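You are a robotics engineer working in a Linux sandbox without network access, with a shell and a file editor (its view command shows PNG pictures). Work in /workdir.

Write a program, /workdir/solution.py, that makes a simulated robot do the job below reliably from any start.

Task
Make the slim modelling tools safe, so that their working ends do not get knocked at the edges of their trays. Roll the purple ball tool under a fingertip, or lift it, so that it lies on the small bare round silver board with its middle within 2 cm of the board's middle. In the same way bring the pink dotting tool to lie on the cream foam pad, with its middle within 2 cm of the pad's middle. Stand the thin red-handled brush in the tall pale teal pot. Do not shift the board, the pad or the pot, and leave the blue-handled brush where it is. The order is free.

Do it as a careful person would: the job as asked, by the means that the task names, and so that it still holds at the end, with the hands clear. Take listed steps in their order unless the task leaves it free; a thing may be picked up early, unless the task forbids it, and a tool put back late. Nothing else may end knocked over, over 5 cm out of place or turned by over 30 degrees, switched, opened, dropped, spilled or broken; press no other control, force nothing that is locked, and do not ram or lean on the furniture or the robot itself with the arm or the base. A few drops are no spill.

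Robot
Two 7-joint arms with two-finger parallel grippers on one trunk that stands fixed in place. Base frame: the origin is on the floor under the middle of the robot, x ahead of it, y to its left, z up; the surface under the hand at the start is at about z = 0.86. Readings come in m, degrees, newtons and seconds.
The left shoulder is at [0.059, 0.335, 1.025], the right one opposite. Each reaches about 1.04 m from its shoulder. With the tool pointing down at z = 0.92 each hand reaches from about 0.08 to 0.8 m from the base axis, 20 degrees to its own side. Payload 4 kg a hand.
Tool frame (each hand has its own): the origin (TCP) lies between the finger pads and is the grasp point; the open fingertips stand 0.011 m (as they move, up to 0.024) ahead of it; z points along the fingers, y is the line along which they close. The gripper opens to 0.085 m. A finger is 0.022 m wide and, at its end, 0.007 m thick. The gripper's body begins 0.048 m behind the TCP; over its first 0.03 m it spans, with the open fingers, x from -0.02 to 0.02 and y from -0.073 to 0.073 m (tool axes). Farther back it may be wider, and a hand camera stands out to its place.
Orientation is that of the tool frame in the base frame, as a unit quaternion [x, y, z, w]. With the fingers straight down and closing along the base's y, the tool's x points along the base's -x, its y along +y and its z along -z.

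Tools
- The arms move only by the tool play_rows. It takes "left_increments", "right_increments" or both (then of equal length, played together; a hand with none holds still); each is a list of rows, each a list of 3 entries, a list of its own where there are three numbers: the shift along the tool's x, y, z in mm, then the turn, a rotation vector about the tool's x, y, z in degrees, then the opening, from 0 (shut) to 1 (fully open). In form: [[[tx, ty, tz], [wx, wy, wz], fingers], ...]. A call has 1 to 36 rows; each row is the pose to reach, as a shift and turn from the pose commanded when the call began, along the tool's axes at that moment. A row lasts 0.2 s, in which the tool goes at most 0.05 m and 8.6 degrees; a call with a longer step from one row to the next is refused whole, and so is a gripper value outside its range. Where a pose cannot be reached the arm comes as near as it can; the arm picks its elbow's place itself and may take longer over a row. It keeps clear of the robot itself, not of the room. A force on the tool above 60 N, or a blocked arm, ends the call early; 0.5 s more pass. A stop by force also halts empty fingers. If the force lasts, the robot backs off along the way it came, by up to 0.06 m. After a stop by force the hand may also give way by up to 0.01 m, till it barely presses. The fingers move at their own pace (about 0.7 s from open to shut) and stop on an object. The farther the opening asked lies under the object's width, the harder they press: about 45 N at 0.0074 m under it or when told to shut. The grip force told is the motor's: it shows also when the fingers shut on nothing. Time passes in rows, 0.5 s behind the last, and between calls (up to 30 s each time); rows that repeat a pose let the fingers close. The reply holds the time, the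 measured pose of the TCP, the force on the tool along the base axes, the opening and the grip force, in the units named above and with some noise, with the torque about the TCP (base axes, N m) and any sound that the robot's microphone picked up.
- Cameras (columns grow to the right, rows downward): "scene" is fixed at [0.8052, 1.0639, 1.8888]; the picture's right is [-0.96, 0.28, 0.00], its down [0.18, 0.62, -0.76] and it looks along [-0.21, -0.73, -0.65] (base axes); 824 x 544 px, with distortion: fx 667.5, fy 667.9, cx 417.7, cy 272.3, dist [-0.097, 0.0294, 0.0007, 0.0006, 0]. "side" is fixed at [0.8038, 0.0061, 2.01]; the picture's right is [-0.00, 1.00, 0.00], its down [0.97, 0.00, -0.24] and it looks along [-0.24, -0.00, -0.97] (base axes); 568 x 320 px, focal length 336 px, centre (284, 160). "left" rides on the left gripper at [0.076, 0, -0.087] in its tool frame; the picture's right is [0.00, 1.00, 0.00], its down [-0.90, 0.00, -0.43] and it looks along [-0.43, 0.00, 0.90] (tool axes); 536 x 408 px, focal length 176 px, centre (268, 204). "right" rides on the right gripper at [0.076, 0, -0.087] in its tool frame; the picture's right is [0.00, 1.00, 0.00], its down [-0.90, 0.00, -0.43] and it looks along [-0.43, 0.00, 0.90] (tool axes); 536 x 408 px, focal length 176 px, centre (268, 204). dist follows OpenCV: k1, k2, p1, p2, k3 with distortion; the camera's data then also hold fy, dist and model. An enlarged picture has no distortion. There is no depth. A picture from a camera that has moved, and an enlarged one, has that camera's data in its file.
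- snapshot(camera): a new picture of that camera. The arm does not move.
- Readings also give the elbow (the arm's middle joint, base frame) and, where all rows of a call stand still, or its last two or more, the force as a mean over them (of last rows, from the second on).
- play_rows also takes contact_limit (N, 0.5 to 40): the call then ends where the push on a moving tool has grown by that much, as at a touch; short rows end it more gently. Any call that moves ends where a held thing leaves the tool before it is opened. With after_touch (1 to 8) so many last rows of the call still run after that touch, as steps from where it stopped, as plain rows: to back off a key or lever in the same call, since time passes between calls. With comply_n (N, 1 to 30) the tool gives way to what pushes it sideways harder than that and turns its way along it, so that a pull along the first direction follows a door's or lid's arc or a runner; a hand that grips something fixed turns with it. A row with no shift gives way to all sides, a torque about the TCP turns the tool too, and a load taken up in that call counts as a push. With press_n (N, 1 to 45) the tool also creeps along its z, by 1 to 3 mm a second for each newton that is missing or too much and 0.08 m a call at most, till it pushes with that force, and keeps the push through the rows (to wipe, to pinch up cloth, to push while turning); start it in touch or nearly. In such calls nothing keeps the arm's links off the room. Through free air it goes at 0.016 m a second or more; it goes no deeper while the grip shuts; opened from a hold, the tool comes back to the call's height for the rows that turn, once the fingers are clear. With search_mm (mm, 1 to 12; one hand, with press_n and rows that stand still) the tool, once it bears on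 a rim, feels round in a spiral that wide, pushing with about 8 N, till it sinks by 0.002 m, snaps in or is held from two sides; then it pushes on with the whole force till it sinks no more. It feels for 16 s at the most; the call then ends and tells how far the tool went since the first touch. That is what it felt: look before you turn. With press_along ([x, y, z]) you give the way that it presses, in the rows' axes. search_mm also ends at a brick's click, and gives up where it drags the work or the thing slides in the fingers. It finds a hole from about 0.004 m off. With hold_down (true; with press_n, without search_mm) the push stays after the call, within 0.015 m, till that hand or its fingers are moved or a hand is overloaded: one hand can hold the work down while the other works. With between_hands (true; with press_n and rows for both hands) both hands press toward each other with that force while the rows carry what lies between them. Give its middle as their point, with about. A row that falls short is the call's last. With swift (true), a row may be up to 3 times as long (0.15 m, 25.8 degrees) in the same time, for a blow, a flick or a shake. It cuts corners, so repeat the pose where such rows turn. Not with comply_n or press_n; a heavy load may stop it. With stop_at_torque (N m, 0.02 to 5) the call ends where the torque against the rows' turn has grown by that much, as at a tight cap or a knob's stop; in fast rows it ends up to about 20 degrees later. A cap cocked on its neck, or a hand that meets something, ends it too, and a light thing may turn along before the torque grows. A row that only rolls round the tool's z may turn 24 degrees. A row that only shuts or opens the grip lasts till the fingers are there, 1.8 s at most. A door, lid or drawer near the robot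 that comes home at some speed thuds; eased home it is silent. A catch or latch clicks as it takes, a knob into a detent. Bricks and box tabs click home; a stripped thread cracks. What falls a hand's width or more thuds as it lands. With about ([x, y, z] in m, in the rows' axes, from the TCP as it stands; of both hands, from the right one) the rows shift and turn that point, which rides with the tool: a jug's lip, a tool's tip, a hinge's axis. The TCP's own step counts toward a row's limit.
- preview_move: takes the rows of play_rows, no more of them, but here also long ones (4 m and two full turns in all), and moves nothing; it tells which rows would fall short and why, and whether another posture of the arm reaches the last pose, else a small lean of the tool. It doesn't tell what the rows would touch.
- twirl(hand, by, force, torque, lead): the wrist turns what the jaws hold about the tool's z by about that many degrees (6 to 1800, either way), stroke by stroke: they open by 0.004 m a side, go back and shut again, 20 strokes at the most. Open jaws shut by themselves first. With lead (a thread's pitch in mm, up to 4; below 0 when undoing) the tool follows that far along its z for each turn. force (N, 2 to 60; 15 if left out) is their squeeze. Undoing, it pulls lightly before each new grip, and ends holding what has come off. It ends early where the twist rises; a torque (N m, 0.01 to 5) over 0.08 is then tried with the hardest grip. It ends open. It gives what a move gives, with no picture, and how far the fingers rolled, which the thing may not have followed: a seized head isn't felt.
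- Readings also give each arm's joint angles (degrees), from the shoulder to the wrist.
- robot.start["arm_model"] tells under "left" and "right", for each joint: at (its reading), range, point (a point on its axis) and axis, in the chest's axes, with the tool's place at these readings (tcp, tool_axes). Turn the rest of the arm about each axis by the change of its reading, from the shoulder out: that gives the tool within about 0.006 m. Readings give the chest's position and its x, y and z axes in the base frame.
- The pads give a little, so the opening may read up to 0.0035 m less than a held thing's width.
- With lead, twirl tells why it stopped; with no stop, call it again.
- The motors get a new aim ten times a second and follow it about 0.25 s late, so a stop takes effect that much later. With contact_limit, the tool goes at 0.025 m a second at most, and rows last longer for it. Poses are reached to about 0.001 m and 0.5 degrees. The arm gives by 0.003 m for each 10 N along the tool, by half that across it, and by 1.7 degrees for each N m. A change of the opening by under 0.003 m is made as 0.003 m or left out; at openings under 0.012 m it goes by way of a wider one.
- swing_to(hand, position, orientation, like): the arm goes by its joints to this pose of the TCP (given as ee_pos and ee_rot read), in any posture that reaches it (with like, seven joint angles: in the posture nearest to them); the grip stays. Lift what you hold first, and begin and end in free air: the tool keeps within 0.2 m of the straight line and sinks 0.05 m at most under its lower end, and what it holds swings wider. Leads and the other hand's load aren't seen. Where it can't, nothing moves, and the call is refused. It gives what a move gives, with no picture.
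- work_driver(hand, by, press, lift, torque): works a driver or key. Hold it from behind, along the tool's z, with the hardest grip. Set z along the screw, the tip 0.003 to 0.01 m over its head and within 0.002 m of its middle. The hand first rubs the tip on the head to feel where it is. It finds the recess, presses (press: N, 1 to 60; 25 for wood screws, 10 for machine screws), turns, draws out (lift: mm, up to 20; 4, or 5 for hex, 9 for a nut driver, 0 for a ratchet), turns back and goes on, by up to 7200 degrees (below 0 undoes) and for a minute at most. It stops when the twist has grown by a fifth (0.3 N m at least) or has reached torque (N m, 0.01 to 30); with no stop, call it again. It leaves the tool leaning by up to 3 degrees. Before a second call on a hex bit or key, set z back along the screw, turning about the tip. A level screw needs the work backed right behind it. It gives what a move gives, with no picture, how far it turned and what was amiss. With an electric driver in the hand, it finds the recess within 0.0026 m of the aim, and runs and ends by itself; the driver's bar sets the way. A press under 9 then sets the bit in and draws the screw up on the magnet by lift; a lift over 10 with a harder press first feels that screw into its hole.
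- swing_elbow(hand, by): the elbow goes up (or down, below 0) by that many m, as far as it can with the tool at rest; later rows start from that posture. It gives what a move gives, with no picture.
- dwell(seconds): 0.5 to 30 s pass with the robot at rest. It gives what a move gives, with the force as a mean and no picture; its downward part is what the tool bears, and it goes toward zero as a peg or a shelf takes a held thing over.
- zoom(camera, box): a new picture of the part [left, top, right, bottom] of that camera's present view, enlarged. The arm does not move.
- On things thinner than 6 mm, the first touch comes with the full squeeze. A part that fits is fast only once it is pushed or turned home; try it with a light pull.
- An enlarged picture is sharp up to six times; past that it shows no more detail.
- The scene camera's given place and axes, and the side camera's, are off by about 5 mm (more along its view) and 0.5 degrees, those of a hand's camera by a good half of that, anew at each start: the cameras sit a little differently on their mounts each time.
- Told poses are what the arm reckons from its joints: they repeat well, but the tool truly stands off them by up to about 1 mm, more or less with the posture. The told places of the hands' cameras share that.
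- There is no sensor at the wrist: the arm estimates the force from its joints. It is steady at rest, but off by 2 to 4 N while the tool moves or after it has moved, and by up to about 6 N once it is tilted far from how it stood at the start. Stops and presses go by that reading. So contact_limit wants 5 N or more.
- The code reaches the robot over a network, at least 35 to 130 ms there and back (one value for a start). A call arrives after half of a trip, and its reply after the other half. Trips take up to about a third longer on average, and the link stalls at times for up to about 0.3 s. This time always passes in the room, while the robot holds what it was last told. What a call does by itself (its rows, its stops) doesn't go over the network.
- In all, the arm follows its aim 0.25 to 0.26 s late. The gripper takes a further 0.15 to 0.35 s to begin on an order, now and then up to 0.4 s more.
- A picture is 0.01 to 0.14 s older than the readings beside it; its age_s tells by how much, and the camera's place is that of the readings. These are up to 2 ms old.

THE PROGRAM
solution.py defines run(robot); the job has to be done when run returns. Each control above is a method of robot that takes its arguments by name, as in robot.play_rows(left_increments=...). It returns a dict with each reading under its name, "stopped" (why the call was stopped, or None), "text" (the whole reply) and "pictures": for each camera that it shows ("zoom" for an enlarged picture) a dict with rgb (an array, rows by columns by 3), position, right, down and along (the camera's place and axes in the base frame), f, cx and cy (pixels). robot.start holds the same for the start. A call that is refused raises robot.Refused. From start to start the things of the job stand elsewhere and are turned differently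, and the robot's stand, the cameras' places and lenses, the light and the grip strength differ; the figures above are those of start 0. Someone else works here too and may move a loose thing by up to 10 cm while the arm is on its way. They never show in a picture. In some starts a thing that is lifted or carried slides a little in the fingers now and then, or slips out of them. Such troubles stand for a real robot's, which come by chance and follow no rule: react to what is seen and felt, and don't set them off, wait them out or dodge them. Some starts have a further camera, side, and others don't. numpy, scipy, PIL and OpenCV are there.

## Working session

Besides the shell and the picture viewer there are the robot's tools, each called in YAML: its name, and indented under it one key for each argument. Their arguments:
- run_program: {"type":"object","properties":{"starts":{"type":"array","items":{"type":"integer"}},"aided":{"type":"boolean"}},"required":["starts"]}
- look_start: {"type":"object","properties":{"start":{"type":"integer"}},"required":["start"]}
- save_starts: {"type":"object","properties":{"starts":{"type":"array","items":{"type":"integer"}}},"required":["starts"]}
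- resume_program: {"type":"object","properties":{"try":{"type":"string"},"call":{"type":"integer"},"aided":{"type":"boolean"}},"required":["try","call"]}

Start 0 reads:
time_s: 0.0
left_ee_pos: [0.4032, 0.22, 1.0973]
left_ee_rot: [-0.001, 1.0, -0.001, -0.001]
left_wrist_force: [0.0, 0.0, 0.0]
left_moment: [0.0, 0.0, 0.0]
left_width: 0.0853
left_finger_force: 0.0
left_joint angles: [-15.0, 9.3, -38.5, 89.0, 5.7, 83.7, 156.0]
left_elbow: [0.1201, 0.3531, 1.4411]
right_ee_pos: [0.4301, -0.1644, 1.132]
right_ee_rot: [0.001, 1.0, -0.001, 0.001]
right_wrist_force: [0.0, 0.0, 0.0]
right_moment: [0.0, 0.0, 0.0]
right_width: 0.0853
right_finger_force: 0.1
right_joint angles: [-0.4, 15.3, -33.9, 75.6, 8.6, 91.6, 147.6]
right_elbow: [0.167, -0.3371, 1.4319]
chest position: [-0.0001, 0.0001, 1.0247]
chest axes: [[1.0, -0.0002, 0.0], [0.0002, 1.0, 0.0], [0.0, 0.0, 1.0]]
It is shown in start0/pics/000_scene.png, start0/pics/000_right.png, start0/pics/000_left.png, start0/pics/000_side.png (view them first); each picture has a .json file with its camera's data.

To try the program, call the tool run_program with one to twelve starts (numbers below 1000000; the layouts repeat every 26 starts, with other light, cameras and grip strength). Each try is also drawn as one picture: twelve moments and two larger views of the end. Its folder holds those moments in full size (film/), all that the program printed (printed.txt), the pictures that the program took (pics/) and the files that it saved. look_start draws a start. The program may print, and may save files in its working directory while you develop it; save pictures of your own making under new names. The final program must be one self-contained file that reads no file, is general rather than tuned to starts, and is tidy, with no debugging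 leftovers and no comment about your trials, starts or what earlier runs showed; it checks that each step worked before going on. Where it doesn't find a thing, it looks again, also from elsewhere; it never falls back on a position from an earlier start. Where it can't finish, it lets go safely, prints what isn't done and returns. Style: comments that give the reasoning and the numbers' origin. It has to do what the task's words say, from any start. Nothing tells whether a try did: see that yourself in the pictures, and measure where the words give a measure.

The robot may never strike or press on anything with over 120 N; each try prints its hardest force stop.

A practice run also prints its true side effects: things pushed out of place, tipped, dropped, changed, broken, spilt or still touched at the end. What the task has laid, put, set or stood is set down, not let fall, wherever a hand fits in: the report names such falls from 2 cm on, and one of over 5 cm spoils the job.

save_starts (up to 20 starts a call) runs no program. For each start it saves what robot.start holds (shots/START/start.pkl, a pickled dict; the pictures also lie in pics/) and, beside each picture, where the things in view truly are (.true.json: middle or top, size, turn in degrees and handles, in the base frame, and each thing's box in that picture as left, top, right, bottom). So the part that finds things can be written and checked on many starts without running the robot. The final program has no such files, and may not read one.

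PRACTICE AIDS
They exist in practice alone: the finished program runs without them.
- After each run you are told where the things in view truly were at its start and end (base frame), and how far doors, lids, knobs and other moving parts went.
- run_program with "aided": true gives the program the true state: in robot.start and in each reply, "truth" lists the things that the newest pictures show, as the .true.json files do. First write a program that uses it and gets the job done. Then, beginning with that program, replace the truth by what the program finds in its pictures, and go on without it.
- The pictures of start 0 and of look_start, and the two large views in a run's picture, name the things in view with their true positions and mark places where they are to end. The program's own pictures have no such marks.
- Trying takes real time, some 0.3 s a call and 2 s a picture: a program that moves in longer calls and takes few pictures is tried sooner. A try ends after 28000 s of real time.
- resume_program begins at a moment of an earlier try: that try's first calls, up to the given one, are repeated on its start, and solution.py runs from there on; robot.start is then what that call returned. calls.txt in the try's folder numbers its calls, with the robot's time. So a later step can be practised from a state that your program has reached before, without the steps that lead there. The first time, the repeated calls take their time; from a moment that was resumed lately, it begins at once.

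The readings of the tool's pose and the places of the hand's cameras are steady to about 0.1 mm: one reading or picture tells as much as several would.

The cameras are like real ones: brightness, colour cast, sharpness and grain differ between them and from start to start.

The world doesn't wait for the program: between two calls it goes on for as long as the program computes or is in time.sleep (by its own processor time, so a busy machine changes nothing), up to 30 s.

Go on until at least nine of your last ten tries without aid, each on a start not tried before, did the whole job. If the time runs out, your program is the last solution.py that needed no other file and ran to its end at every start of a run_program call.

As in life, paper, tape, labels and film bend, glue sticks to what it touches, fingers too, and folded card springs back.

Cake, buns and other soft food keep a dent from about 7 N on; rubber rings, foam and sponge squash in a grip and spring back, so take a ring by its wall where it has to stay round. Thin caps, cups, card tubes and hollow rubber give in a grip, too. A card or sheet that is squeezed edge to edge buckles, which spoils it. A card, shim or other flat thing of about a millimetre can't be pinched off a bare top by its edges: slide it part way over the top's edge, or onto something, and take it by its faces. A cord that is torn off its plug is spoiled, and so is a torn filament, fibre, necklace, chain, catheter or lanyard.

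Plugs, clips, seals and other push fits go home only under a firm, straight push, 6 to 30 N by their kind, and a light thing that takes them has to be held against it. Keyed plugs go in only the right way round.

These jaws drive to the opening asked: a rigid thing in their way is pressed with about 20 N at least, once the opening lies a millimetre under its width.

```bash
cd /workdir; ls -laR . | head -60; cat start0/pics/*.json; nproc; free -g; python3 -c "import numpy, scipy, cv2, PIL; print(numpy.__version__, scipy.__version__, cv2.__version__, PIL.__version__)"; python3 --version; pip list 2>/dev/null
```

```text
.:
total 16
drwxr-xr-x  4 agent agent 4096 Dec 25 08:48 .
drwxr-xr-x 22 root  root  4096 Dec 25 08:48 ..
drwxr-xr-x  2 agent agent 4096 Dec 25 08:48 pics
drwxr-xr-x  3 agent agent 4096 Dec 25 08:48 start0

./pics:
total 8
drwxr-xr-x 2 agent agent 4096 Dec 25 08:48 .
drwxr-xr-x 4 agent agent 4096 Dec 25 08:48 ..

./start0:
total 12
drwxr-xr-x 3 agent agent 4096 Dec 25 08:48 .
drwxr-xr-x 4 agent agent 4096 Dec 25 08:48 ..
drwxr-xr-x 2 agent agent 4096 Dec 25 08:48 pics

./start0/pics:
total 1452
drwxr-xr-x 2 agent agent   4096 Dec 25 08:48 .
drwxr-xr-x 3 agent agent   4096 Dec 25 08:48 ..
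-rw-r--r-- 1 agent agent    196 Jan  1  1970 000_left.json
-rw-r--r-- 1 agent agent 286549 Jan  1  1970 000_left.png
-rw-r--r-- 1 agent agent    197 Jan  1  1970 000_right.json
-rw-r--r-- 1 agent agent 283854 Jan  1  1970 000_right.png
-rw-r--r-- 1 agent agent    275 Jan  1  1970 000_scene.json
-rw-r--r-- 1 agent agent 579770 Jan  1  1970 000_scene.png
-rw-r--r-- 1 agent agent    192 Jan  1  1970 000_side.json
-rw-r--r-- 1 agent agent 305512 Jan  1  1970 000_side.png
{"position": [0.3272, 0.2202, 1.1838], "right": [-0.0008, 1.0, -0.0008], "down": [0.9029, 0.001, 0.4298], "along": [0.4298, -0.0005, -0.9029], "f": 176.0, "cx": 268.0, "cy": 204.0, "age_s": 0.023}{"position": [0.353, -0.1636, 1.2175], "right": [0.0032, 1.0, -0.0006], "down": [0.9016, -0.0027, 0.4326], "along": [0.4326, -0.0019, -0.9016], "f": 176.0, "cx": 268.0, "cy": 204.0, "age_s": 0.017}{"position": [0.8052, 1.0639, 1.8888], "right": [-0.9596, 0.2813, 0.0], "down": [0.1831, 0.6244, -0.7594], "along": [-0.2136, -0.7287, -0.6507], "f": 667.5, "cx": 417.7, "cy": 272.3, "fy": 667.9, "dist": [-0.097, 0.0294, 0.0007, 0.0006, 0], "model": "radial", "age_s": 0.037}{"position": [0.8038, 0.0061, 2.01], "right": [-0.0002, 1.0, 0.0], "down": [0.9711, 0.0002, -0.2386], "along": [-0.2386, -0.0001, -0.9711], "f": 335.7, "cx": 284.0, "cy": 160.0, "age_s": 0.03}2
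               total        used        free      shared  buff/cache   available
Mem:               3           0           3           0           0           3
Swap:              0           0           0
2.3.5 1.16.1 4.12.0 12.3.0
Python 3.13.15
```

View /workdir/start0/pics/000_scene.png

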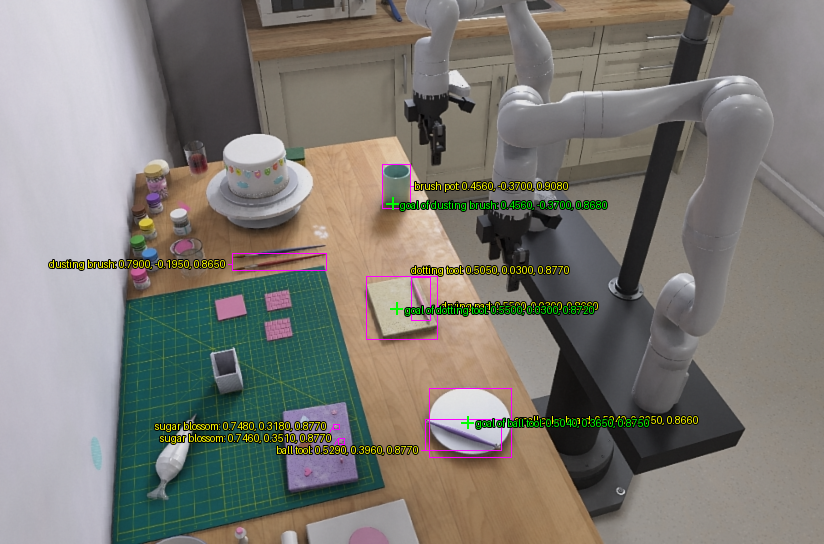

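View /workdir/start0/pics/000_right.png

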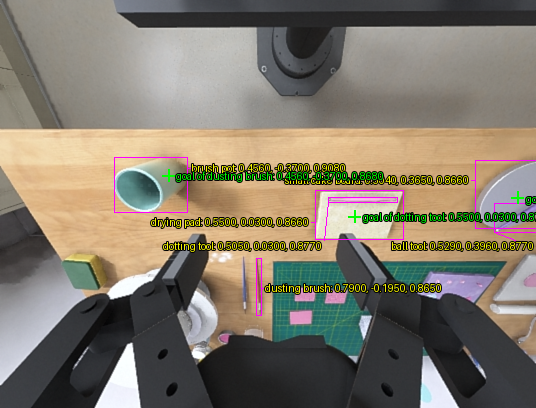

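View /workdir/start0/pics/000_left.png

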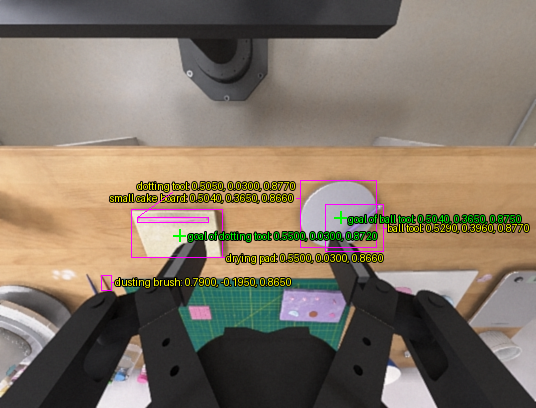

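View /workdir/start0/pics/000_side.png

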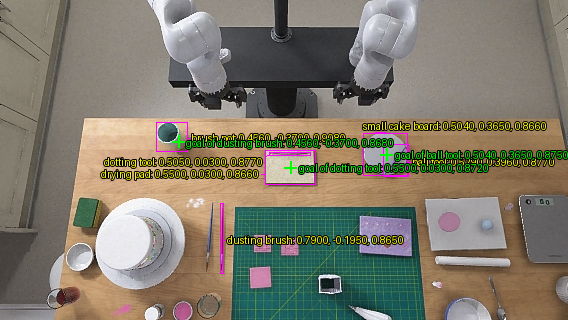

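save_starts:
  starts: [0,1,2,3,4,5,6,7,8,9,10,11,12,13,14,15,16,17,18,19]

```text
shots/0: start.pkl, pics/000_scene.true.json, pics/000_right.true.json, pics/000_left.true.json, pics/000_side.true.json
shots/1: start.pkl, pics/000_scene.true.json, pics/000_right.true.json, pics/000_left.true.json, pics/000_side.true.json
shots/2: start.pkl, pics/000_scene.true.json, pics/000_right.true.json, pics/000_left.true.json, pics/000_side.true.json
shots/3: start.pkl, pics/000_scene.true.json, pics/000_right.true.json, pics/000_left.true.json, pics/000_side.true.json
shots/4: start.pkl, pics/000_scene.true.json, pics/000_right.true.json, pics/000_left.true.json, pics/000_side.true.json
shots/5: start.pkl, pics/000_scene.true.json, pics/000_right.true.json, pics/000_left.true.json, pics/000_side.true.json
shots/6: start.pkl, pics/000_scene.true.json, pics/000_right.true.json, pics/000_left.true.json, pics/000_side.true.json
shots/7: start.pkl, pics/000_scene.true.json, pics/000_right.true.json, pics/000_left.true.json, pics/000_side.true.json
shots/8: start.pkl, pics/000_scene.true.json, pics/000_right.true.json, pics/000_left.true.json, pics/000_side.true.json
shots/9: start.pkl, pics/000_scene.true.json, pics/000_right.true.json, pics/000_left.true.json, pics/000_side.true.json
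shots/10: start.pkl, pics/000_scene.true.json, pics/000_right.true.json, pics/000_left.true.json, pics/000_side.true.json
shots/11: start.pkl, pics/000_scene.true.json, pics/000_right.true.json, pics/000_left.true.json, pics/000_side.true.json
shots/12: start.pkl, pics/000_scene.true.json, pics/000_right.true.json, pics/000_left.true.json, pics/000_side.true.json
shots/13: start.pkl, pics/000_scene.true.json, pics/000_right.true.json, pics/000_left.true.json, pics/000_side.true.json
shots/14: start.pkl, pics/000_scene.true.json, pics/000_right.true.json, pics/000_left.true.json, pics/000_side.true.json
shots/15: start.pkl, pics/000_scene.true.json, pics/000_right.true.json, pics/000_left.true.json, pics/000_side.true.json
shots/16: start.pkl, pics/000_scene.true.json, pics/000_right.true.json, pics/000_left.true.json, pics/000_side.true.json
shots/17: start.pkl, pics/000_scene.true.json, pics/000_right.true.json, pics/000_left.true.json, pics/000_side.true.json
shots/18: start.pkl, pics/000_scene.true.json, pics/000_right.true.json, pics/000_left.true.json, pics/000_side.true.json
shots/19: start.pkl, pics/000_scene.true.json, pics/000_right.true.json, pics/000_left.true.json, pics/000_side.true.json
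```

save_starts:
  starts: [20,21,22,23,24,25,26,27,28,29,30,31,32,33,34,35,36,37,38,39]

```text
shots/20: start.pkl, pics/000_scene.true.json, pics/000_right.true.json, pics/000_left.true.json, pics/000_side.true.json
shots/21: start.pkl, pics/000_scene.true.json, pics/000_right.true.json, pics/000_left.true.json, pics/000_side.true.json
shots/22: start.pkl, pics/000_scene.true.json, pics/000_right.true.json, pics/000_left.true.json, pics/000_side.true.json
shots/23: start.pkl, pics/000_scene.true.json, pics/000_right.true.json, pics/000_left.true.json, pics/000_side.true.json
shots/24: start.pkl, pics/000_scene.true.json, pics/000_right.true.json, pics/000_left.true.json, pics/000_side.true.json
shots/25: start.pkl, pics/000_scene.true.json, pics/000_right.true.json, pics/000_left.true.json, pics/000_side.true.json
shots/26: start.pkl, pics/000_scene.true.json, pics/000_right.true.json, pics/000_left.true.json, pics/000_side.true.json
shots/27: start.pkl, pics/000_scene.true.json, pics/000_right.true.json, pics/000_left.true.json, pics/000_side.true.json
shots/28: start.pkl, pics/000_scene.true.json, pics/000_right.true.json, pics/000_left.true.json, pics/000_side.true.json
shots/29: start.pkl, pics/000_scene.true.json, pics/000_right.true.json, pics/000_left.true.json, pics/000_side.true.json
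shots/30: start.pkl, pics/000_scene.true.json, pics/000_right.true.json, pics/000_left.true.json, pics/000_side.true.json
shots/31: start.pkl, pics/000_scene.true.json, pics/000_right.true.json, pics/000_left.true.json, pics/000_side.true.json
shots/32: start.pkl, pics/000_scene.true.json, pics/000_right.true.json, pics/000_left.true.json, pics/000_side.true.json
shots/33: start.pkl, pics/000_scene.true.json, pics/000_right.true.json, pics/000_left.true.json, pics/000_side.true.json
shots/34: start.pkl, pics/000_scene.true.json, pics/000_right.true.json, pics/000_left.true.json, pics/000_side.true.json
shots/35: start.pkl, pics/000_scene.true.json, pics/000_right.true.json, pics/000_left.true.json, pics/000_side.true.json
shots/36: start.pkl, pics/000_scene.true.json, pics/000_right.true.json, pics/000_left.true.json, pics/000_side.true.json
shots/37: start.pkl, pics/000_scene.true.json, pics/000_right.true.json, pics/000_left.true.json, pics/000_side.true.json
shots/38: start.pkl, pics/000_scene.true.json, pics/000_right.true.json, pics/000_left.true.json, pics/000_side.true.json
shots/39: start.pkl, pics/000_scene.true.json, pics/000_right.true.json, pics/000_left.true.json, pics/000_side.true.json
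```

```bash
cd /workdir; cat shots/0/pics/000_scene.true.json; echo; cat shots/0/pics/000_side.true.json; echo; ls shots/0/pics; python3 -c "
import pickle
d=pickle.load(open('shots/0/start.pkl','rb'))
for k,v in d.items():
    if k=='pictures':
        for c,p in v.items(): print(c,{a:(b if a!='rgb' else b.shape) for a,b in p.items()})
    else: print(k,':',v)
"
```

```text
{"time_s": 0.0, "things": [{"name": "ball tool", "centre": [0.529, 0.396, 0.877], "size": [0.146, 0.012, 0.012], "yaw": -40.0, "tilt": 0, "foot_top_z": [0.871, 0.883], "box": [425, 419, 501, 450]}, {"name": "small cake board", "centre": [0.504, 0.365, 0.866], "size": [0.152, 0.152, 0.012], "yaw": -40.0, "tilt": 0, "foot_top_z": [0.86, 0.872], "box": [429, 388, 511, 457]}, {"name": "dotting tool", "centre": [0.505, 0.03, 0.877], "size": [0.142, 0.01, 0.01], "yaw": -90.0, "tilt": 0, "foot_top_z": [0.872, 0.882], "box": [411, 277, 430, 320]}, {"name": "cream drying pad", "top": [0.55, 0.03, 0.872], "size": [0.156, 0.108], "yaw": -90.0}, {"name": "dusting brush", "centre": [0.79, -0.195, 0.865], "size": [0.225, 0.009, 0.01], "yaw": 1.0, "tilt": 0, "foot_top_z": [0.86, 0.87], "box": [232, 253, 326, 270]}, {"name": "brush pot", "top": [0.456, -0.37, 0.868], "size": [0.044, 0.044], "yaw": -10.0}, {"name": "brush pot", "centre": [0.456, -0.37, 0.908], "size": [0.074, 0.072, 0.095], "yaw": -10.0, "tilt": 0, "foot_top_z": [0.86, 0.955], "box": [382, 164, 410, 208]}, {"name": "drying pad", "centre": [0.55, 0.03, 0.866], "size": [0.17, 0.12, 0.012], "yaw": -90.0, "tilt": 0, "foot_top_z": [0.86, 0.872], "box": [366, 276, 437, 339]}, {"name": "sugar blossom", "centre": [0.748, 0.318, 0.877], "size": [0.011, 0.01, 0.004], "yaw": -67.0, "tilt": 0, "foot_top_z": [0.875, 0.879], "box": [333, 424, 339, 429]}, {"name":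 "sugar blossom", "centre": [0.746, 0.351, 0.877], "size": [0.011, 0.01, 0.004], "yaw": -44.0, "tilt": 0, "foot_top_z": [0.875, 0.879], "box": [338, 438, 344, 444]}]}
{"time_s": 0.0, "things": [{"name": "ball tool", "centre": [0.529, 0.396, 0.877], "size": [0.146, 0.012, 0.012], "yaw": -40.0, "tilt": 0, "foot_top_z": [0.871, 0.883], "box": [383, 144, 408, 176]}, {"name": "small cake board", "centre": [0.504, 0.365, 0.866], "size": [0.152, 0.152, 0.012], "yaw": -40.0, "tilt": 0, "foot_top_z": [0.86, 0.872], "box": [363, 133, 407, 175]}, {"name": "dotting tool", "centre": [0.505, 0.03, 0.877], "size": [0.142, 0.01, 0.01], "yaw": -90.0, "tilt": 0, "foot_top_z": [0.872, 0.882], "box": [269, 152, 310, 155]}, {"name": "cream drying pad", "top": [0.55, 0.03, 0.872], "size": [0.156, 0.108], "yaw": -90.0}, {"name": "dusting brush", "centre": [0.79, -0.195, 0.865], "size": [0.225, 0.009, 0.01], "yaw": 1.0, "tilt": 0, "foot_top_z": [0.86, 0.87], "box": [220, 203, 223, 273]}, {"name": "brush pot", "top": [0.456, -0.37, 0.868], "size": [0.044, 0.044], "yaw": -10.0}, {"name": "brush pot", "centre": [0.456, -0.37, 0.908], "size": [0.074, 0.072, 0.095], "yaw": -10.0, "tilt": 0, "foot_top_z": [0.86, 0.955], "box": [156, 122, 187, 151]}, {"name": "drying pad", "centre": [0.55, 0.03, 0.866], "size": [0.17, 0.12, 0.012], "yaw": -90.0, "tilt": 0, "foot_top_z": [0.86, 0.872], "box": [265, 150, 315, 184]}, {"name": "sugar blossom", "centre": [0.748, 0.318, 0.877], "size": [0.011, 0.01, 0.004], "yaw": -67.0, "tilt": 0, "foot_top_z": [0.875, 0.879]}, {"name": "sugar blossom", "centre": [0.746, 0.351, 0.877], "size": [0.011, 0.01, 0.004], "yaw": -44.0, "tilt": 0, "foot_top_z": [0.875, 0.879]}]}
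000_left.json
000_left.png
000_left.true.json
000_right.json
000_right.png
000_right.true.json
000_scene.json
000_scene.png
000_scene.true.json
000_side.json
000_side.png
000_side.true.json
stopped : None
text : time_s: 0.0
left_ee_pos: [0.4032, 0.22, 1.0973]
left_ee_rot: [-0.001, 1.0, -0.001, -0.001]
left_wrist_force: [0.0, 0.0, 0.0]
left_moment: [0.0, 0.0, 0.0]
left_width: 0.0853
left_finger_force: 0.0
left_joint angles: [-15.0, 9.3, -38.5, 89.0, 5.7, 83.7, 156.0]
left_elbow: [0.1201, 0.3531, 1.4411]
right_ee_pos: [0.4301, -0.1644, 1.132]
right_ee_rot: [0.001, 1.0, -0.001, 0.001]
right_wrist_force: [0.0, 0.0, 0.0]
right_moment: [0.0, 0.0, 0.0]
right_width: 0.0853
right_finger_force: 0.1
right_joint angles: [-0.4, 15.3, -33.9, 75.6, 8.6, 91.6, 147.6]
right_elbow: [0.167, -0.3371, 1.4319]
chest position: [-0.0001, 0.0001, 1.0247]
chest axes: [[1.0, -0.0002, 0.0], [0.0002, 1.0, 0.0], [0.0, 0.0, 1.0]]
time_s : 0.0
left_ee_pos : [0.4032, 0.22, 1.0973]
left_ee_rot : [-0.001, 1.0, -0.001, -0.001]
left_wrist_force : [0.0, 0.0, 0.0]
left_moment : [0.0, 0.0, 0.0]
left_width : 0.0853
left_finger_force : 0.0
left_joint angles : [-15.0, 9.3, -38.5, 89.0, 5.7, 83.7, 156.0]
left_elbow : [0.1201, 0.3531, 1.4411]
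right_ee_pos : [0.4301, -0.1644, 1.132]
right_ee_rot : [0.001, 1.0, -0.001, 0.001]
right_wrist_force : [0.0, 0.0, 0.0]
right_moment : [0.0, 0.0, 0.0]
right_width : 0.0853
right_finger_force : 0.1
right_joint angles : [-0.4, 15.3, -33.9, 75.6, 8.6, 91.6, 147.6]
right_elbow : [0.167, -0.3371, 1.4319]
chest position : [-0.0001, 0.0001, 1.0247]
chest axes : [[1.0, -0.0002, 0.0], [0.0002, 1.0, 0.0], [0.0, 0.0, 1.0]]
scene {'position': array([0.8052, 1.0639, 1.8888]), 'right': array([-0.9596,  0.2813,  0.    ]), 'down': array([ 0.1831,  0.6244, -0.7594]), 'along': array([-0.2136, -0.7287, -0.6507]), 'f': 667.5, 'cx': 417.7, 'cy': 272.3, 'fy': 667.9, 'dist': array([-0.097 ,  0.0294,  0.0007,  0.0006,  0.    ]), 'model': 'radial', 'age_s': 0.037, 'rgb': (544, 824, 3)}
right {'position': array([ 0.353 , -0.1636,  1.2175]), 'right': array([ 3.2e-03,  1.0e+00, -6.0e-04]), 'down': array([ 0.9016, -0.0027,  0.4326]), 'along': array([ 0.4326, -0.0019, -0.9016]), 'f': 176.0, 'cx': 268.0, 'cy': 204.0, 'age_s': 0.017, 'rgb': (408, 536, 3)}
left {'position': array([0.3272, 0.2202, 1.1838]), 'right': array([-8.e-04,  1.e+00, -8.e-04]), 'down': array([0.9029, 0.001 , 0.4298]), 'along': array([ 4.298e-01, -5.000e-04, -9.029e-01]), 'f': 176.0, 'cx': 268.0, 'cy': 204.0, 'age_s': 0.023, 'rgb': (408, 536, 3)}
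side {'position': array([0.8038, 0.0061, 2.01  ]), 'right': array([-2.e-04,  1.e+00,  0.e+00]), 'down': array([ 9.711e-01,  2.000e-04, -2.386e-01]), 'along': array([-2.386e-01, -1.000e-04, -9.711e-01]), 'f': 335.7, 'cx': 284.0, 'cy': 160.0, 'age_s': 0.03, 'rgb': (320, 568, 3)}
arm_model : {'left': {'at': [-14.99, 9.33, -38.54, 89.02, 5.67, 83.7, 156.04], 'range': [[-175.0, 175.0], [-126.0, 126.0], [-175.0, 175.0], [2.0, 145.0], [-175.0, 175.0], [-117.0, 117.0], [-175.0, 175.0]], 'point': [[0.06, 0.33, -0.1284], [0.0586, 0.3352, 0.0], [0.0899, 0.3502, 0.2076], [0.1203, 0.3532, 0.4158], [0.3074, 0.2637, 0.3936], [0.4036, 0.221, 0.382], [0.4034, 0.2204, 0.2145]], 'axis': [[0.0, 0.0, -1.0], [-0.2587, 0.966, 0.0], [0.1566, 0.0419, 0.9868], [0.3915, 0.9146, -0.101], [0.9093, -0.4014, -0.1098], [0.4035, 0.915, -0.0028], [-0.0012, -0.0025, -1.0]], 'slides': [False, False, False, False, False, False, False], 'tcp': [0.4032, 0.22, 0.0725], 'tool_axes': [[-1.0, -0.0028, 0.0012], [-0.0028, 1.0, -0.0025], [-0.0012, -0.0025, -1.0]]}, 'right': {'at': [-0.42, 15.28, -33.91, 75.58, 8.62, 91.59, 147.65], 'range': [[-175.0, 175.0], [-126.0, 126.0], [-175.0, 175.0], [2.0, 145.0], [-175.0, 175.0], [-117.0, 117.0], [-175.0, 175.0]], 'point': [[0.06, -0.33, -0.1284], [0.06, -0.3354, 0.0], [0.1153, -0.3422, 0.2029], [0.1674, -0.3373, 0.4068], [0.3401, -0.2206, 0.4137], [0.4295, -0.1639, 0.4167], [0.4298, -0.1641, 0.2492]], 'axis': [[0.0, 0.0, 1.0], [0.0074, 1.0, 0.0], [-0.2635, 0.0019, -0.9647], [-0.5321, 0.8338, 0.147], [-0.8449, -0.5341, -0.0284], [-0.5343, 0.8453, -0.0028], [-0.002, 0.0021, 1.0]], 'slides': [False, False, False, False, False, False, False], 'tcp': [0.4301, -0.1644, 0.1072], 'tool_axes': [[-1.0, 0.001, -0.002], [0.001, 1.0, -0.0021], [0.002, -0.0021, -1.0]]}}
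```

```bash
cd /workdir; cat > truth.py <<'E'
import json,glob,pickle,numpy as np
def things(s):
    out={}
    for f in sorted(glob.glob(f'shots/{s}/pics/*.true.json')):
        for t in json.load(open(f))['things']:
            k=t['name']+('_top' if 'top' in t else '')
            if k=='sugar blossom': continue
            out.setdefault(k,t)
    return out
def start(s): return pickle.load(open(f'shots/{s}/start.pkl','rb'))
if __name__=='__main__':
  for s in range(40):
    T=things(s); d=start(s)
    print(s, list(d['pictures']), d['left_ee_pos'], d['right_ee_pos'], d['pictures']['scene']['position'], d['chest position'])
    for k,t in T.items():
        if 'centre' in t: print('    ',k,t['centre'],t['size'],t['yaw'],t['tilt'],t['foot_top_z'])
E
python3 truth.py
```

```text
0 ['scene', 'right', 'left', 'side'] [0.4032, 0.22, 1.0973] [0.4301, -0.1644, 1.132] [0.8052 1.0639 1.8888] [-0.0001, 0.0001, 1.0247]
     ball tool [0.529, 0.396, 0.877] [0.146, 0.012, 0.012] -40.0 0 [0.871, 0.883]
     small cake board [0.504, 0.365, 0.866] [0.152, 0.152, 0.012] -40.0 0 [0.86, 0.872]
     dotting tool [0.505, 0.03, 0.877] [0.142, 0.01, 0.01] -90.0 0 [0.872, 0.882]
     dusting brush [0.79, -0.195, 0.865] [0.225, 0.009, 0.01] 1.0 0 [0.86, 0.87]
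     brush pot [0.456, -0.37, 0.908] [0.074, 0.072, 0.095] -10.0 0 [0.86, 0.955]
     drying pad [0.55, 0.03, 0.866] [0.17, 0.12, 0.012] -90.0 0 [0.86, 0.872]
1 ['scene', 'right', 'left', 'side'] [0.5389, 0.072, 1.1057] [0.3902, -0.2439, 1.171] [ 0.9035 -0.9514  1.8431] [-0.0, 0.0002, 1.0247]
     ball tool [0.476, 0.209, 0.877] [0.146, 0.012, 0.012] -64.0 0 [0.871, 0.883]
     small cake board [0.44, 0.191, 0.866] [0.152, 0.152, 0.012] -64.0 0 [0.86, 0.872]
     dotting tool [0.403, -0.045, 0.877] [0.142, 0.01, 0.01] -90.0 0 [0.872, 0.882]
     dusting brush [0.696, -0.365, 0.865] [0.225, 0.009, 0.01] -180.0 0 [0.86, 0.87]
     drying pad [0.45, -0.07, 0.866] [0.17, 0.12, 0.012] -90.0 0 [0.86, 0.872]
     sugar bird [0.707, 0.193, 0.877] [0.029, 0.026, 0.003] -82.0 0 [0.875, 0.878]
     sugar roof panel [0.72, -0.07, 0.865] [0.056, 0.054, 0.003] -90.0 0 [0.863, 0.866]
     sugar disc [0.71, 0.247, 0.876] [0.025, 0.025, 0.002] -90.0 0 [0.875, 0.877]
     brush pot [0.489, -0.441, 0.908] [0.074, 0.072, 0.095] -39.0 0 [0.86, 0.955]
     sugar birdhouse [0.83, 0.05, 0.908] [0.068, 0.046, 0.089] -88.0 0 [0.863, 0.952]
     sugar heart [0.712, 0.3, 0.876] [0.016, 0.014, 0.003] -102.0 0 [0.875, 0.878]
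     cutting mat [0.817, 0.05, 0.861] [0.61, 0.457, 0.003] -90.0 0 [0.86, 0.863]
2 ['scene', 'right', 'left', 'side'] [0.3272, 0.5563, 1.1743] [0.3515, -0.1344, 1.1795] [0.7839 0.815  2.1048] [0.0001, -0.0001, 1.0246]
     ball tool [0.6, 0.297, 0.877] [0.146, 0.012, 0.012] -27.0 0 [0.871, 0.883]
     small cake board [0.582, 0.261, 0.866] [0.152, 0.152, 0.012] -27.0 0 [0.86, 0.872]
     dotting tool [0.571, -0.049, 0.877] [0.142, 0.01, 0.01] -90.0 0 [0.872, 0.882]
     dusting brush [0.625, -0.349, 0.865] [0.225, 0.009, 0.01] -95.0 0 [0.86, 0.87]
     brush pot [0.527, -0.309, 0.908] [0.074, 0.072, 0.095] -27.0 0 [0.86, 0.955]
     drying pad [0.6, -0.02, 0.866] [0.17, 0.12, 0.012] -90.0 0 [0.86, 0.872]
3 ['scene', 'right', 'left', 'side'] [0.4549, 0.0691, 1.1073] [0.3882, -0.2463, 1.1469] [0.8991 0.5799 1.4832] [-0.0, -0.0002, 1.0248]
     ball tool [0.543, 0.152, 0.877] [0.146, 0.012, 0.012] 180.0 0 [0.871, 0.883]
     small cake board [0.542, 0.192, 0.866] [0.152, 0.152, 0.012] 180.0 0 [0.86, 0.872]
     dotting tool [0.502, -0.099, 0.877] [0.142, 0.01, 0.01] -90.0 0 [0.872, 0.882]
     dusting brush [0.74, -0.295, 0.865] [0.225, 0.009, 0.01] 1.0 0 [0.86, 0.87]
     drying pad [0.5, -0.07, 0.866] [0.17, 0.12, 0.012] -90.0 0 [0.86, 0.872]
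     brush pot [0.494, -0.439, 0.908] [0.074, 0.072, 0.095] -20.0 0 [0.86, 0.955]
     sugar bird [0.757, 0.193, 0.877] [0.029, 0.026, 0.003] -82.0 0 [0.875, 0.878]
     sugar roof panel [0.77, -0.07, 0.865] [0.056, 0.054, 0.003] -90.0 0 [0.863, 0.866]
     sugar disc [0.76, 0.247, 0.876] [0.025, 0.025, 0.002] -90.0 0 [0.875, 0.877]
4 ['scene', 'right', 'left', 'side'] [0.4754, 0.2628, 1.086] [0.4414, -0.1299, 1.09] [0.8917 0.3879 1.7974] [0.0002, 0.0001, 1.0248]
     ball tool [0.512, 0.347, 0.877] [0.146, 0.012, 0.012] -103.0 0 [0.871, 0.883]
     small cake board [0.473, 0.355, 0.866] [0.152, 0.152, 0.012] -103.0 0 [0.86, 0.872]
     dotting tool [0.454, 0.053, 0.877] [0.142, 0.01, 0.01] -90.0 0 [0.872, 0.882]
     dusting brush [0.631, -0.245, 0.865] [0.225, 0.009, 0.01] -1.0 0 [0.86, 0.87]
     brush pot [0.316, -0.135, 0.908] [0.074, 0.072, 0.095] 63.0 0 [0.86, 0.955]
     drying pad [0.45, 0.08, 0.866] [0.17, 0.12, 0.012] -90.0 0 [0.86, 0.872]
     sugar bird [0.707, 0.343, 0.877] [0.029, 0.026, 0.003] -82.0 0 [0.875, 0.878]
     sugar disc [0.71, 0.397, 0.876] [0.025, 0.025, 0.002] -90.0 0 [0.875, 0.877]
     glue brush [0.685, -0.185, 0.865] [0.225, 0.009, 0.01] -2.0 0 [0.86, 0.87]
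     sugar roof panel [0.71, -0.01, 0.865] [0.056, 0.054, 0.003] -90.0 0 [0.863, 0.866]
5 ['scene', 'right', 'left', 'side'] [0.3575, 0.1197, 1.1583] [0.4104, -0.2078, 1.0836] [0.9743 0.3289 1.7368] [-0.0001, 0.0002, 1.0246]
     ball tool [0.555, 0.235, 0.877] [0.146, 0.012, 0.012] 10.0 0 [0.871, 0.883]
     small cake board [0.563, 0.196, 0.866] [0.152, 0.152, 0.012] 10.0 0 [0.86, 0.872]
     dotting tool [0.506, -0.045, 0.877] [0.142, 0.01, 0.01] -90.0 0 [0.872, 0.882]
     dusting brush [0.763, -0.243, 0.865] [0.225, 0.009, 0.01] -177.0 0 [0.86, 0.87]
     brush pot [0.406, -0.282, 0.908] [0.074, 0.072, 0.095] 23.0 0 [0.86, 0.955]
     drying pad [0.55, -0.02, 0.866] [0.17, 0.12, 0.012] -90.0 0 [0.86, 0.872]
6 ['scene', 'right', 'left', 'side'] [0.426, 0.1727, 1.1071] [0.4037, -0.2209, 1.1656] [ 0.8136 -0.5024  1.7275] [0.0001, 0.0, 1.0248]
     ball tool [0.495, 0.197, 0.877] [0.146, 0.012, 0.012] -162.0 0 [0.871, 0.883]
     small cake board [0.481, 0.235, 0.866] [0.152, 0.152, 0.012] -162.0 0 [0.86, 0.872]
     dotting tool [0.428, 0.015, 0.877] [0.142, 0.01, 0.01] -90.0 0 [0.872, 0.882]
     dusting brush [0.69, -0.195, 0.865] [0.225, 0.009, 0.01] 1.0 0 [0.86, 0.87]
     drying pad [0.45, 0.03, 0.866] [0.17, 0.12, 0.012] -90.0 0 [0.86, 0.872]
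     brush pot [0.324, -0.309, 0.908] [0.074, 0.072, 0.095] -128.0 0 [0.86, 0.955]
     sugar bird [0.707, 0.293, 0.877] [0.029, 0.026, 0.003] -82.0 0 [0.875, 0.878]
     sugar disc [0.71, 0.347, 0.876] [0.025, 0.025, 0.002] -90.0 0 [0.875, 0.877]
     sugar roof panel [0.72, 0.03, 0.865] [0.056, 0.054, 0.003] -90.0 0 [0.863, 0.866]
     display cake [0.705, -0.435, 0.992] [0.152, 0.152, 0.1] -90.0 0 [0.942, 1.042]
     glue brush [0.685, -0.235, 0.865] [0.225, 0.009, 0.01] -2.0 0 [0.86, 0.87]
     sugar heart [0.712, 0.4, 0.876] [0.016, 0.014, 0.003] -102.0 0 [0.875, 0.878]
     display board [0.705, -0.435, 0.937] [0.2, 0.2, 0.01] -90.0 0 [0.932, 0.942]
7 ['scene', 'right', 'left', 'side'] [0.4479, 0.1047, 1.1283] [0.4221, -0.3424, 1.0915] [0.9011 0.4315 1.5539] [-0.0, 0.0002, 1.0246]
     ball tool [0.448, 0.2, 0.877] [0.146, 0.012, 0.012] 39.0 0 [0.871, 0.883]
     small cake board [0.474, 0.17, 0.866] [0.152, 0.152, 0.012] 39.0 0 [0.86, 0.872]
     dotting tool [0.425, -0.035, 0.877] [0.142, 0.01, 0.01] -90.0 0 [0.872, 0.882]
     dusting brush [0.552, -0.469, 0.865] [0.225, 0.009, 0.01] -84.0 0 [0.86, 0.87]
     brush pot [0.408, -0.299, 0.908] [0.074, 0.072, 0.095] -20.0 0 [0.86, 0.955]
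     drying pad [0.45, -0.07, 0.866] [0.17, 0.12, 0.012] -90.0 0 [0.86, 0.872]
     display cake [0.705, -0.535, 0.992] [0.152, 0.152, 0.1] -90.0 0 [0.942, 1.042]
     glue brush [0.685, -0.335, 0.865] [0.225, 0.009, 0.01] -2.0 0 [0.86, 0.87]
     sugar bird [0.707, 0.193, 0.877] [0.029, 0.026, 0.003] -82.0 0 [0.875, 0.878]
     display board [0.705, -0.535, 0.937] [0.2, 0.2, 0.01] -90.0 0 [0.932, 0.942]Traceback (most recent call last):
  File "/workdir/truth.py", line 16, in <module>
    if 'centre' in t: print('    ',k,t['centre'],t['size'],t['yaw'],t['tilt'],t['foot_top_z'])
                                                 ~^^^^^^^^
KeyError: 'size'
```

```bash
cd /workdir; cat > t2.py <<'E'
from truth import *
for s in range(40):
    T=things(s); d=start(s)
    f=lambda k: (f"{T[k]['centre'][0]:.3f},{T[k]['centre'][1]:.3f},{T[k]['centre'][2]:.3f} y{T[k].get('yaw')}" if k in T else '-')
    print(s, 'S' if 'side' in d['pictures'] else '-', d['pictures']['scene']['position'].round(2), 'ball',f('ball tool'),'| bd',f('small cake board'),'| dot',f('dotting tool'),'| pad',f('drying pad'),'| br',f('dusting brush'),'| pot',f('brush pot'),'| glue',f('glue brush'))
names={}
for s in range(40):
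    for k,t in things(s).items(): names.setdefault(k,set()).add(str(t.get('size')))
for k,v in names.items(): print(k,v)
E
python3 t2.py
cat > mont.py <<'E'
import sys,cv2,numpy as np
from truth import *
def mont(ims,cols,w):
    ims=[cv2.resize(i,(w,int(i.shape[0]*w/i.shape[1])),interpolation=cv2.INTER_AREA) for i in ims]
    h=max(i.shape[0] for i in ims); rows=(len(ims)+cols-1)//cols
    M=np.zeros((rows*h,cols*w,3),np.uint8)
    for k,i in enumerate(ims): M[(k//cols)*h:(k//cols)*h+i.shape[0],(k%cols)*w:(k%cols+1)*w]=i
    return M
if __name__=='__main__':
  for n,r in enumerate([range(0,9),range(9,18),range(18,27)]):
    ims=[]
    for s in r:
        im=start(s)['pictures']['scene']['rgb'][:,:,::-1].copy(); cv2.putText(im,str(s),(10,40),0,1.2,(0,0,255),3); ims.append(im)
    cv2.imwrite(f'/tmp/m{n}.png',mont(ims,3,660))
E
python3 mont.py
```

```text
0 S [0.81 1.06 1.89] ball 0.529,0.396,0.877 y-40.0 | bd 0.504,0.365,0.866 y-40.0 | dot 0.505,0.030,0.877 y-90.0 | pad 0.550,0.030,0.866 y-90.0 | br 0.790,-0.195,0.865 y1.0 | pot 0.456,-0.370,0.908 y-10.0 | glue -
1 S [ 0.9  -0.95  1.84] ball 0.476,0.209,0.877 y-64.0 | bd 0.440,0.191,0.866 y-64.0 | dot 0.403,-0.045,0.877 y-90.0 | pad 0.450,-0.070,0.866 y-90.0 | br 0.696,-0.365,0.865 y-180.0 | pot 0.489,-0.441,0.908 y-39.0 | glue -
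2 S [0.78 0.82 2.1 ] ball 0.600,0.297,0.877 y-27.0 | bd 0.582,0.261,0.866 y-27.0 | dot 0.571,-0.049,0.877 y-90.0 | pad 0.600,-0.020,0.866 y-90.0 | br 0.625,-0.349,0.865 y-95.0 | pot 0.527,-0.309,0.908 y-27.0 | glue -
3 S [0.9  0.58 1.48] ball 0.543,0.152,0.877 y180.0 | bd 0.542,0.192,0.866 y180.0 | dot 0.502,-0.099,0.877 y-90.0 | pad 0.500,-0.070,0.866 y-90.0 | br 0.740,-0.295,0.865 y1.0 | pot 0.494,-0.439,0.908 y-20.0 | glue -
4 S [0.89 0.39 1.8 ] ball 0.512,0.347,0.877 y-103.0 | bd 0.473,0.355,0.866 y-103.0 | dot 0.454,0.053,0.877 y-90.0 | pad 0.450,0.080,0.866 y-90.0 | br 0.631,-0.245,0.865 y-1.0 | pot 0.316,-0.135,0.908 y63.0 | glue 0.685,-0.185,0.865 y-2.0
5 S [0.97 0.33 1.74] ball 0.555,0.235,0.877 y10.0 | bd 0.563,0.196,0.866 y10.0 | dot 0.506,-0.045,0.877 y-90.0 | pad 0.550,-0.020,0.866 y-90.0 | br 0.763,-0.243,0.865 y-177.0 | pot 0.406,-0.282,0.908 y23.0 | glue -
6 S [ 0.81 -0.5   1.73] ball 0.495,0.197,0.877 y-162.0 | bd 0.481,0.235,0.866 y-162.0 | dot 0.428,0.015,0.877 y-90.0 | pad 0.450,0.030,0.866 y-90.0 | br 0.690,-0.195,0.865 y1.0 | pot 0.324,-0.309,0.908 y-128.0 | glue 0.685,-0.235,0.865 y-2.0
7 S [0.9  0.43 1.55] ball 0.448,0.200,0.877 y39.0 | bd 0.474,0.170,0.866 y39.0 | dot 0.425,-0.035,0.877 y-90.0 | pad 0.450,-0.070,0.866 y-90.0 | br 0.552,-0.469,0.865 y-84.0 | pot 0.408,-0.299,0.908 y-20.0 | glue 0.685,-0.335,0.865 y-2.0
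8 S [0.67 0.56 1.6 ] ball 0.553,0.174,0.877 y23.0 | bd 0.569,0.138,0.866 y23.0 | dot 0.523,-0.046,0.877 y-90.0 | pad 0.550,-0.070,0.866 y-90.0 | br 0.790,-0.295,0.865 y1.0 | pot 0.532,-0.396,0.908 y-168.0 | glue -
9 S [ 0.38 -0.63  1.67] ball 0.530,0.280,0.877 y-39.0 | bd 0.506,0.248,0.866 y-39.0 | dot 0.454,-0.005,0.877 y-90.0 | pad 0.500,0.030,0.866 y-90.0 | br 0.740,-0.195,0.865 y1.0 | pot 0.368,-0.248,0.908 y-97.0 | glue -
10 S [0.86 0.61 1.47] ball 0.485,0.160,0.877 y-64.0 | bd 0.450,0.142,0.866 y-64.0 | dot 0.451,-0.100,0.877 y-90.0 | pad 0.500,-0.120,0.866 y-90.0 | br 0.740,-0.345,0.865 y1.0 | pot 0.524,-0.404,0.908 y-155.0 | glue -
11 S [ 0.91 -0.45  1.75] ball 0.506,0.392,0.877 y-4.0 | bd 0.504,0.352,0.866 y-4.0 | dot 0.478,0.013,0.877 y-90.0 | pad 0.500,-0.020,0.866 y-90.0 | br 0.689,-0.340,0.865 y2.0 | pot 0.559,-0.420,0.908 y-154.0 | glue 0.735,-0.285,0.865 y-2.0
12 S [ 0.9  -0.45  1.76] ball 0.443,0.344,0.877 y-78.0 | bd 0.404,0.334,0.866 y-78.0 | dot 0.405,-0.020,0.877 y-90.0 | pad 0.450,-0.020,0.866 y-90.0 | br 0.690,-0.245,0.865 y1.0 | pot 0.409,-0.370,0.908 y161.0 | glue 0.685,-0.285,0.865 y-2.0
13 S [0.74 0.69 1.67] ball 0.426,0.340,0.877 y37.0 | bd 0.451,0.309,0.866 y37.0 | dot 0.394,0.007,0.877 y-90.0 | pad 0.450,0.030,0.866 y-90.0 | br 0.690,-0.195,0.865 y1.0 | pot 0.396,-0.271,0.908 y65.0 | glue 0.685,-0.235,0.865 y-2.0
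14 S [0.47 0.73 1.8 ] ball 0.586,0.320,0.877 y-52.0 | bd 0.555,0.295,0.866 y-52.0 | dot 0.565,0.000,0.877 y-90.0 | pad 0.550,-0.020,0.866 y-90.0 | br 0.756,-0.224,0.865 y-1.0 | pot 0.513,-0.295,0.908 y-12.0 | glue -
15 S [ 0.89 -0.52  1.7 ] ball 0.472,0.332,0.877 y-145.0 | bd 0.448,0.364,0.866 y-145.0 | dot 0.455,0.080,0.877 y-90.0 | pad 0.500,0.080,0.866 y-90.0 | br 0.673,-0.253,0.865 y5.0 | pot 0.449,-0.340,0.908 y169.0 | glue 0.735,-0.185,0.865 y-2.0
16 S [ 0.62 -0.52  1.82] ball 0.466,0.287,0.877 y168.0 | bd 0.473,0.326,0.866 y168.0 | dot 0.449,-0.077,0.877 y-90.0 | pad 0.500,-0.070,0.866 y-90.0 | br 0.740,-0.295,0.865 y1.0 | pot 0.371,-0.265,0.908 y-2.0 | glue -
17 S [0.84 0.26 1.76] ball 0.559,0.119,0.877 y-97.0 | bd 0.519,0.123,0.866 y-97.0 | dot 0.478,-0.070,0.877 y-90.0 | pad 0.500,-0.070,0.866 y-90.0 | br 0.740,-0.295,0.865 y1.0 | pot 0.416,-0.446,0.908 y42.0 | glue 0.735,-0.335,0.865 y-2.0
18 S [ 0.92 -0.76  1.49] ball 0.554,0.220,0.877 y105.0 | bd 0.592,0.231,0.866 y105.0 | dot 0.514,-0.143,0.877 y-90.0 | pad 0.550,-0.120,0.866 y-90.0 | br 0.786,-0.337,0.865 y178.0 | pot 0.613,-0.394,0.908 y1.0 | glue -
19 S [ 0.63 -0.68  1.5 ] ball 0.375,0.262,0.877 y-164.0 | bd 0.363,0.300,0.866 y-164.0 | dot 0.346,0.054,0.877 y-90.0 | pad 0.400,0.030,0.866 y-90.0 | br 0.640,-0.195,0.865 y1.0 | pot 0.346,-0.215,0.908 y-42.0 | glue -
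20 S [0.77 0.61 1.56] ball 0.424,0.238,0.877 y164.0 | bd 0.434,0.277,0.866 y164.0 | dot 0.365,-0.104,0.877 y-90.0 | pad 0.400,-0.070,0.866 y-90.0 | br 0.640,-0.295,0.865 y1.0 | pot 0.444,-0.401,0.908 y43.0 | glue 0.635,-0.335,0.865 y-2.0
21 S [ 0.72 -0.73  1.6 ] ball 0.515,0.203,0.877 y-54.0 | bd 0.483,0.179,0.866 y-54.0 | dot 0.493,-0.148,0.877 y-90.0 | pad 0.500,-0.120,0.866 y-90.0 | br 0.740,-0.345,0.865 y1.0 | pot 0.544,-0.341,0.908 y-125.0 | glue -
22 S [ 0.7  -0.58  1.63] ball 0.415,0.319,0.877 y175.0 | bd 0.417,0.359,0.866 y175.0 | dot 0.347,0.052,0.877 y-90.0 | pad 0.635,0.395,0.869 y-94.0 | br 0.621,-0.243,0.865 y176.0 | pot 0.368,-0.152,0.908 y-85.0 | glue 0.635,-0.185,0.865 y-2.0
23 S [ 0.74 -0.78  1.65] ball 0.580,0.166,0.877 y-88.0 | bd 0.540,0.164,0.866 y-88.0 | dot 0.562,-0.143,0.877 y-90.0 | pad 0.550,-0.120,0.866 y-90.0 | br 0.790,-0.345,0.865 y1.0 | pot 0.608,-0.467,0.908 y-36.0 | glue 0.785,-0.385,0.865 y-2.0
24 S [ 0.91 -0.78  1.7 ] ball 0.525,0.015,0.877 y-179.0 | bd 0.523,0.055,0.866 y-179.0 | dot 0.505,-0.120,0.877 y-90.0 | pad 0.550,-0.120,0.866 y-90.0 | br 0.790,-0.345,0.865 y1.0 | pot 0.580,-0.574,0.908 y-7.0 | glue -
25 S [ 0.81 -0.86  1.63] ball 0.391,0.084,0.877 y-131.0 | bd 0.360,0.109,0.866 y-131.0 | dot 0.368,-0.133,0.877 y-90.0 | pad 0.400,-0.120,0.866 y-90.0 | br 0.683,-0.347,0.865 y179.0 | pot 0.471,-0.564,0.908 y-97.0 | glue 0.635,-0.385,0.865 y-2.0
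26 S [0.95 0.62 1.76] ball 0.529,0.396,0.877 y-40.0 | bd 0.504,0.365,0.866 y-40.0 | dot 0.505,0.030,0.877 y-90.0 | pad 0.550,0.030,0.866 y-90.0 | br 0.790,-0.195,0.865 y1.0 | pot 0.456,-0.370,0.908 y-10.0 | glue 0.785,-0.235,0.865 y-2.0
27 S [0.84 0.31 1.77] ball 0.476,0.209,0.877 y-64.0 | bd 0.440,0.191,0.866 y-64.0 | dot 0.403,-0.045,0.877 y-90.0 | pad 0.450,-0.070,0.866 y-90.0 | br 0.696,-0.365,0.865 y-180.0 | pot 0.489,-0.441,0.908 y-39.0 | glue -
28 S [ 0.83 -0.48  1.76] ball 0.600,0.297,0.877 y-27.0 | bd 0.582,0.261,0.866 y-27.0 | dot 0.571,-0.049,0.877 y-90.0 | pad 0.600,-0.020,0.866 y-90.0 | br 0.625,-0.349,0.865 y-95.0 | pot 0.527,-0.309,0.908 y-27.0 | glue -
29 S [ 0.4  -0.78  1.57] ball 0.543,0.152,0.877 y180.0 | bd 0.542,0.192,0.866 y180.0 | dot 0.502,-0.099,0.877 y-90.0 | pad 0.500,-0.070,0.866 y-90.0 | br 0.740,-0.295,0.865 y1.0 | pot 0.494,-0.439,0.908 y-20.0 | glue -
30 S [ 0.57 -0.63  1.64] ball 0.512,0.347,0.877 y-103.0 | bd 0.473,0.355,0.866 y-103.0 | dot 0.454,0.053,0.877 y-90.0 | pad 0.450,0.080,0.866 y-90.0 | br 0.631,-0.245,0.865 y-1.0 | pot 0.316,-0.135,0.908 y63.0 | glue -
31 S [ 0.86 -0.39  1.81] ball 0.555,0.235,0.877 y10.0 | bd 0.563,0.196,0.866 y10.0 | dot 0.506,-0.045,0.877 y-90.0 | pad 0.550,-0.020,0.866 y-90.0 | br 0.763,-0.243,0.865 y-177.0 | pot 0.406,-0.282,0.908 y23.0 | glue -
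32 S [0.7  0.96 1.84] ball 0.495,0.197,0.877 y-162.0 | bd 0.481,0.235,0.866 y-162.0 | dot 0.428,0.015,0.877 y-90.0 | pad 0.450,0.030,0.866 y-90.0 | br 0.690,-0.195,0.865 y1.0 | pot 0.324,-0.309,0.908 y-128.0 | glue 0.685,-0.235,0.865 y-2.0
33 S [0.81 0.71 1.89] ball 0.448,0.200,0.877 y39.0 | bd 0.474,0.170,0.866 y39.0 | dot 0.425,-0.035,0.877 y-90.0 | pad 0.450,-0.070,0.866 y-90.0 | br 0.552,-0.469,0.865 y-84.0 | pot 0.408,-0.299,0.908 y-20.0 | glue 0.685,-0.335,0.865 y-2.0
34 S [ 0.94 -0.73  1.52] ball 0.553,0.175,0.877 y23.0 | bd 0.569,0.138,0.866 y23.0 | dot 0.523,-0.046,0.877 y-90.0 | pad 0.550,-0.070,0.866 y-90.0 | br 0.790,-0.295,0.865 y1.0 | pot 0.532,-0.396,0.908 y-168.0 | glue -
35 S [ 0.78 -0.59  1.66] ball 0.530,0.280,0.877 y-39.0 | bd 0.506,0.248,0.866 y-39.0 | dot 0.454,-0.005,0.877 y-90.0 | pad 0.500,0.030,0.866 y-90.0 | br 0.740,-0.195,0.865 y1.0 | pot 0.368,-0.248,0.908 y-97.0 | glue 0.735,-0.235,0.865 y-2.0
36 S [0.67 0.48 1.7 ] ball 0.486,0.160,0.877 y-64.0 | bd 0.450,0.142,0.866 y-64.0 | dot 0.451,-0.100,0.877 y-90.0 | pad 0.500,-0.120,0.866 y-90.0 | br 0.740,-0.345,0.865 y1.0 | pot 0.524,-0.404,0.908 y-155.0 | glue -
37 S [0.89 0.7  1.51] ball 0.506,0.392,0.877 y-4.0 | bd 0.504,0.352,0.866 y-4.0 | dot 0.478,0.013,0.877 y-90.0 | pad 0.500,-0.020,0.866 y-90.0 | br 0.689,-0.340,0.865 y2.0 | pot 0.559,-0.420,0.908 y-154.0 | glue -
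38 S [ 0.85 -0.66  1.61] ball 0.443,0.344,0.877 y-78.0 | bd 0.404,0.334,0.866 y-78.0 | dot 0.405,-0.020,0.877 y-90.0 | pad 0.450,-0.020,0.866 y-90.0 | br 0.690,-0.245,0.865 y1.0 | pot 0.409,-0.370,0.908 y161.0 | glue -
39 S [0.6  0.7  1.71] ball 0.426,0.340,0.877 y37.0 | bd 0.451,0.309,0.866 y37.0 | dot 0.394,0.007,0.877 y-90.0 | pad 0.450,0.030,0.866 y-90.0 | br 0.690,-0.195,0.865 y1.0 | pot 0.396,-0.271,0.908 y65.0 | glue -
ball tool {'[0.146, 0.012, 0.012]'}
small cake board {'[0.152, 0.152, 0.012]'}
dotting tool {'[0.142, 0.01, 0.01]'}
cream drying pad_top {'[0.156, 0.108]'}
dusting brush {'[0.225, 0.009, 0.01]'}
brush pot_top {'[0.044, 0.044]'}
brush pot {'[0.074, 0.072, 0.095]'}
drying pad {'[0.17, 0.12, 0.012]'}
sugar bird {'[0.029, 0.026, 0.003]'}
sugar roof panel {'[0.056, 0.054, 0.003]'}
sugar disc {'[0.025, 0.025, 0.002]'}
sugar birdhouse {'[0.068, 0.046, 0.089]'}
sugar heart {'[0.016, 0.014, 0.003]'}
cutting mat {'[0.61, 0.457, 0.003]'}
glue brush {'[0.225, 0.009, 0.01]'}
display cake {'[0.152, 0.152, 0.1]'}
display board {'[0.2, 0.2, 0.01]'}
turntable plate {'None'}
cake turntable {'[0.2, 0.2, 0.056]'}
sugar perch {'[0.005, 0.005, 0.011]'}
gum paste sheet {'None'}
```

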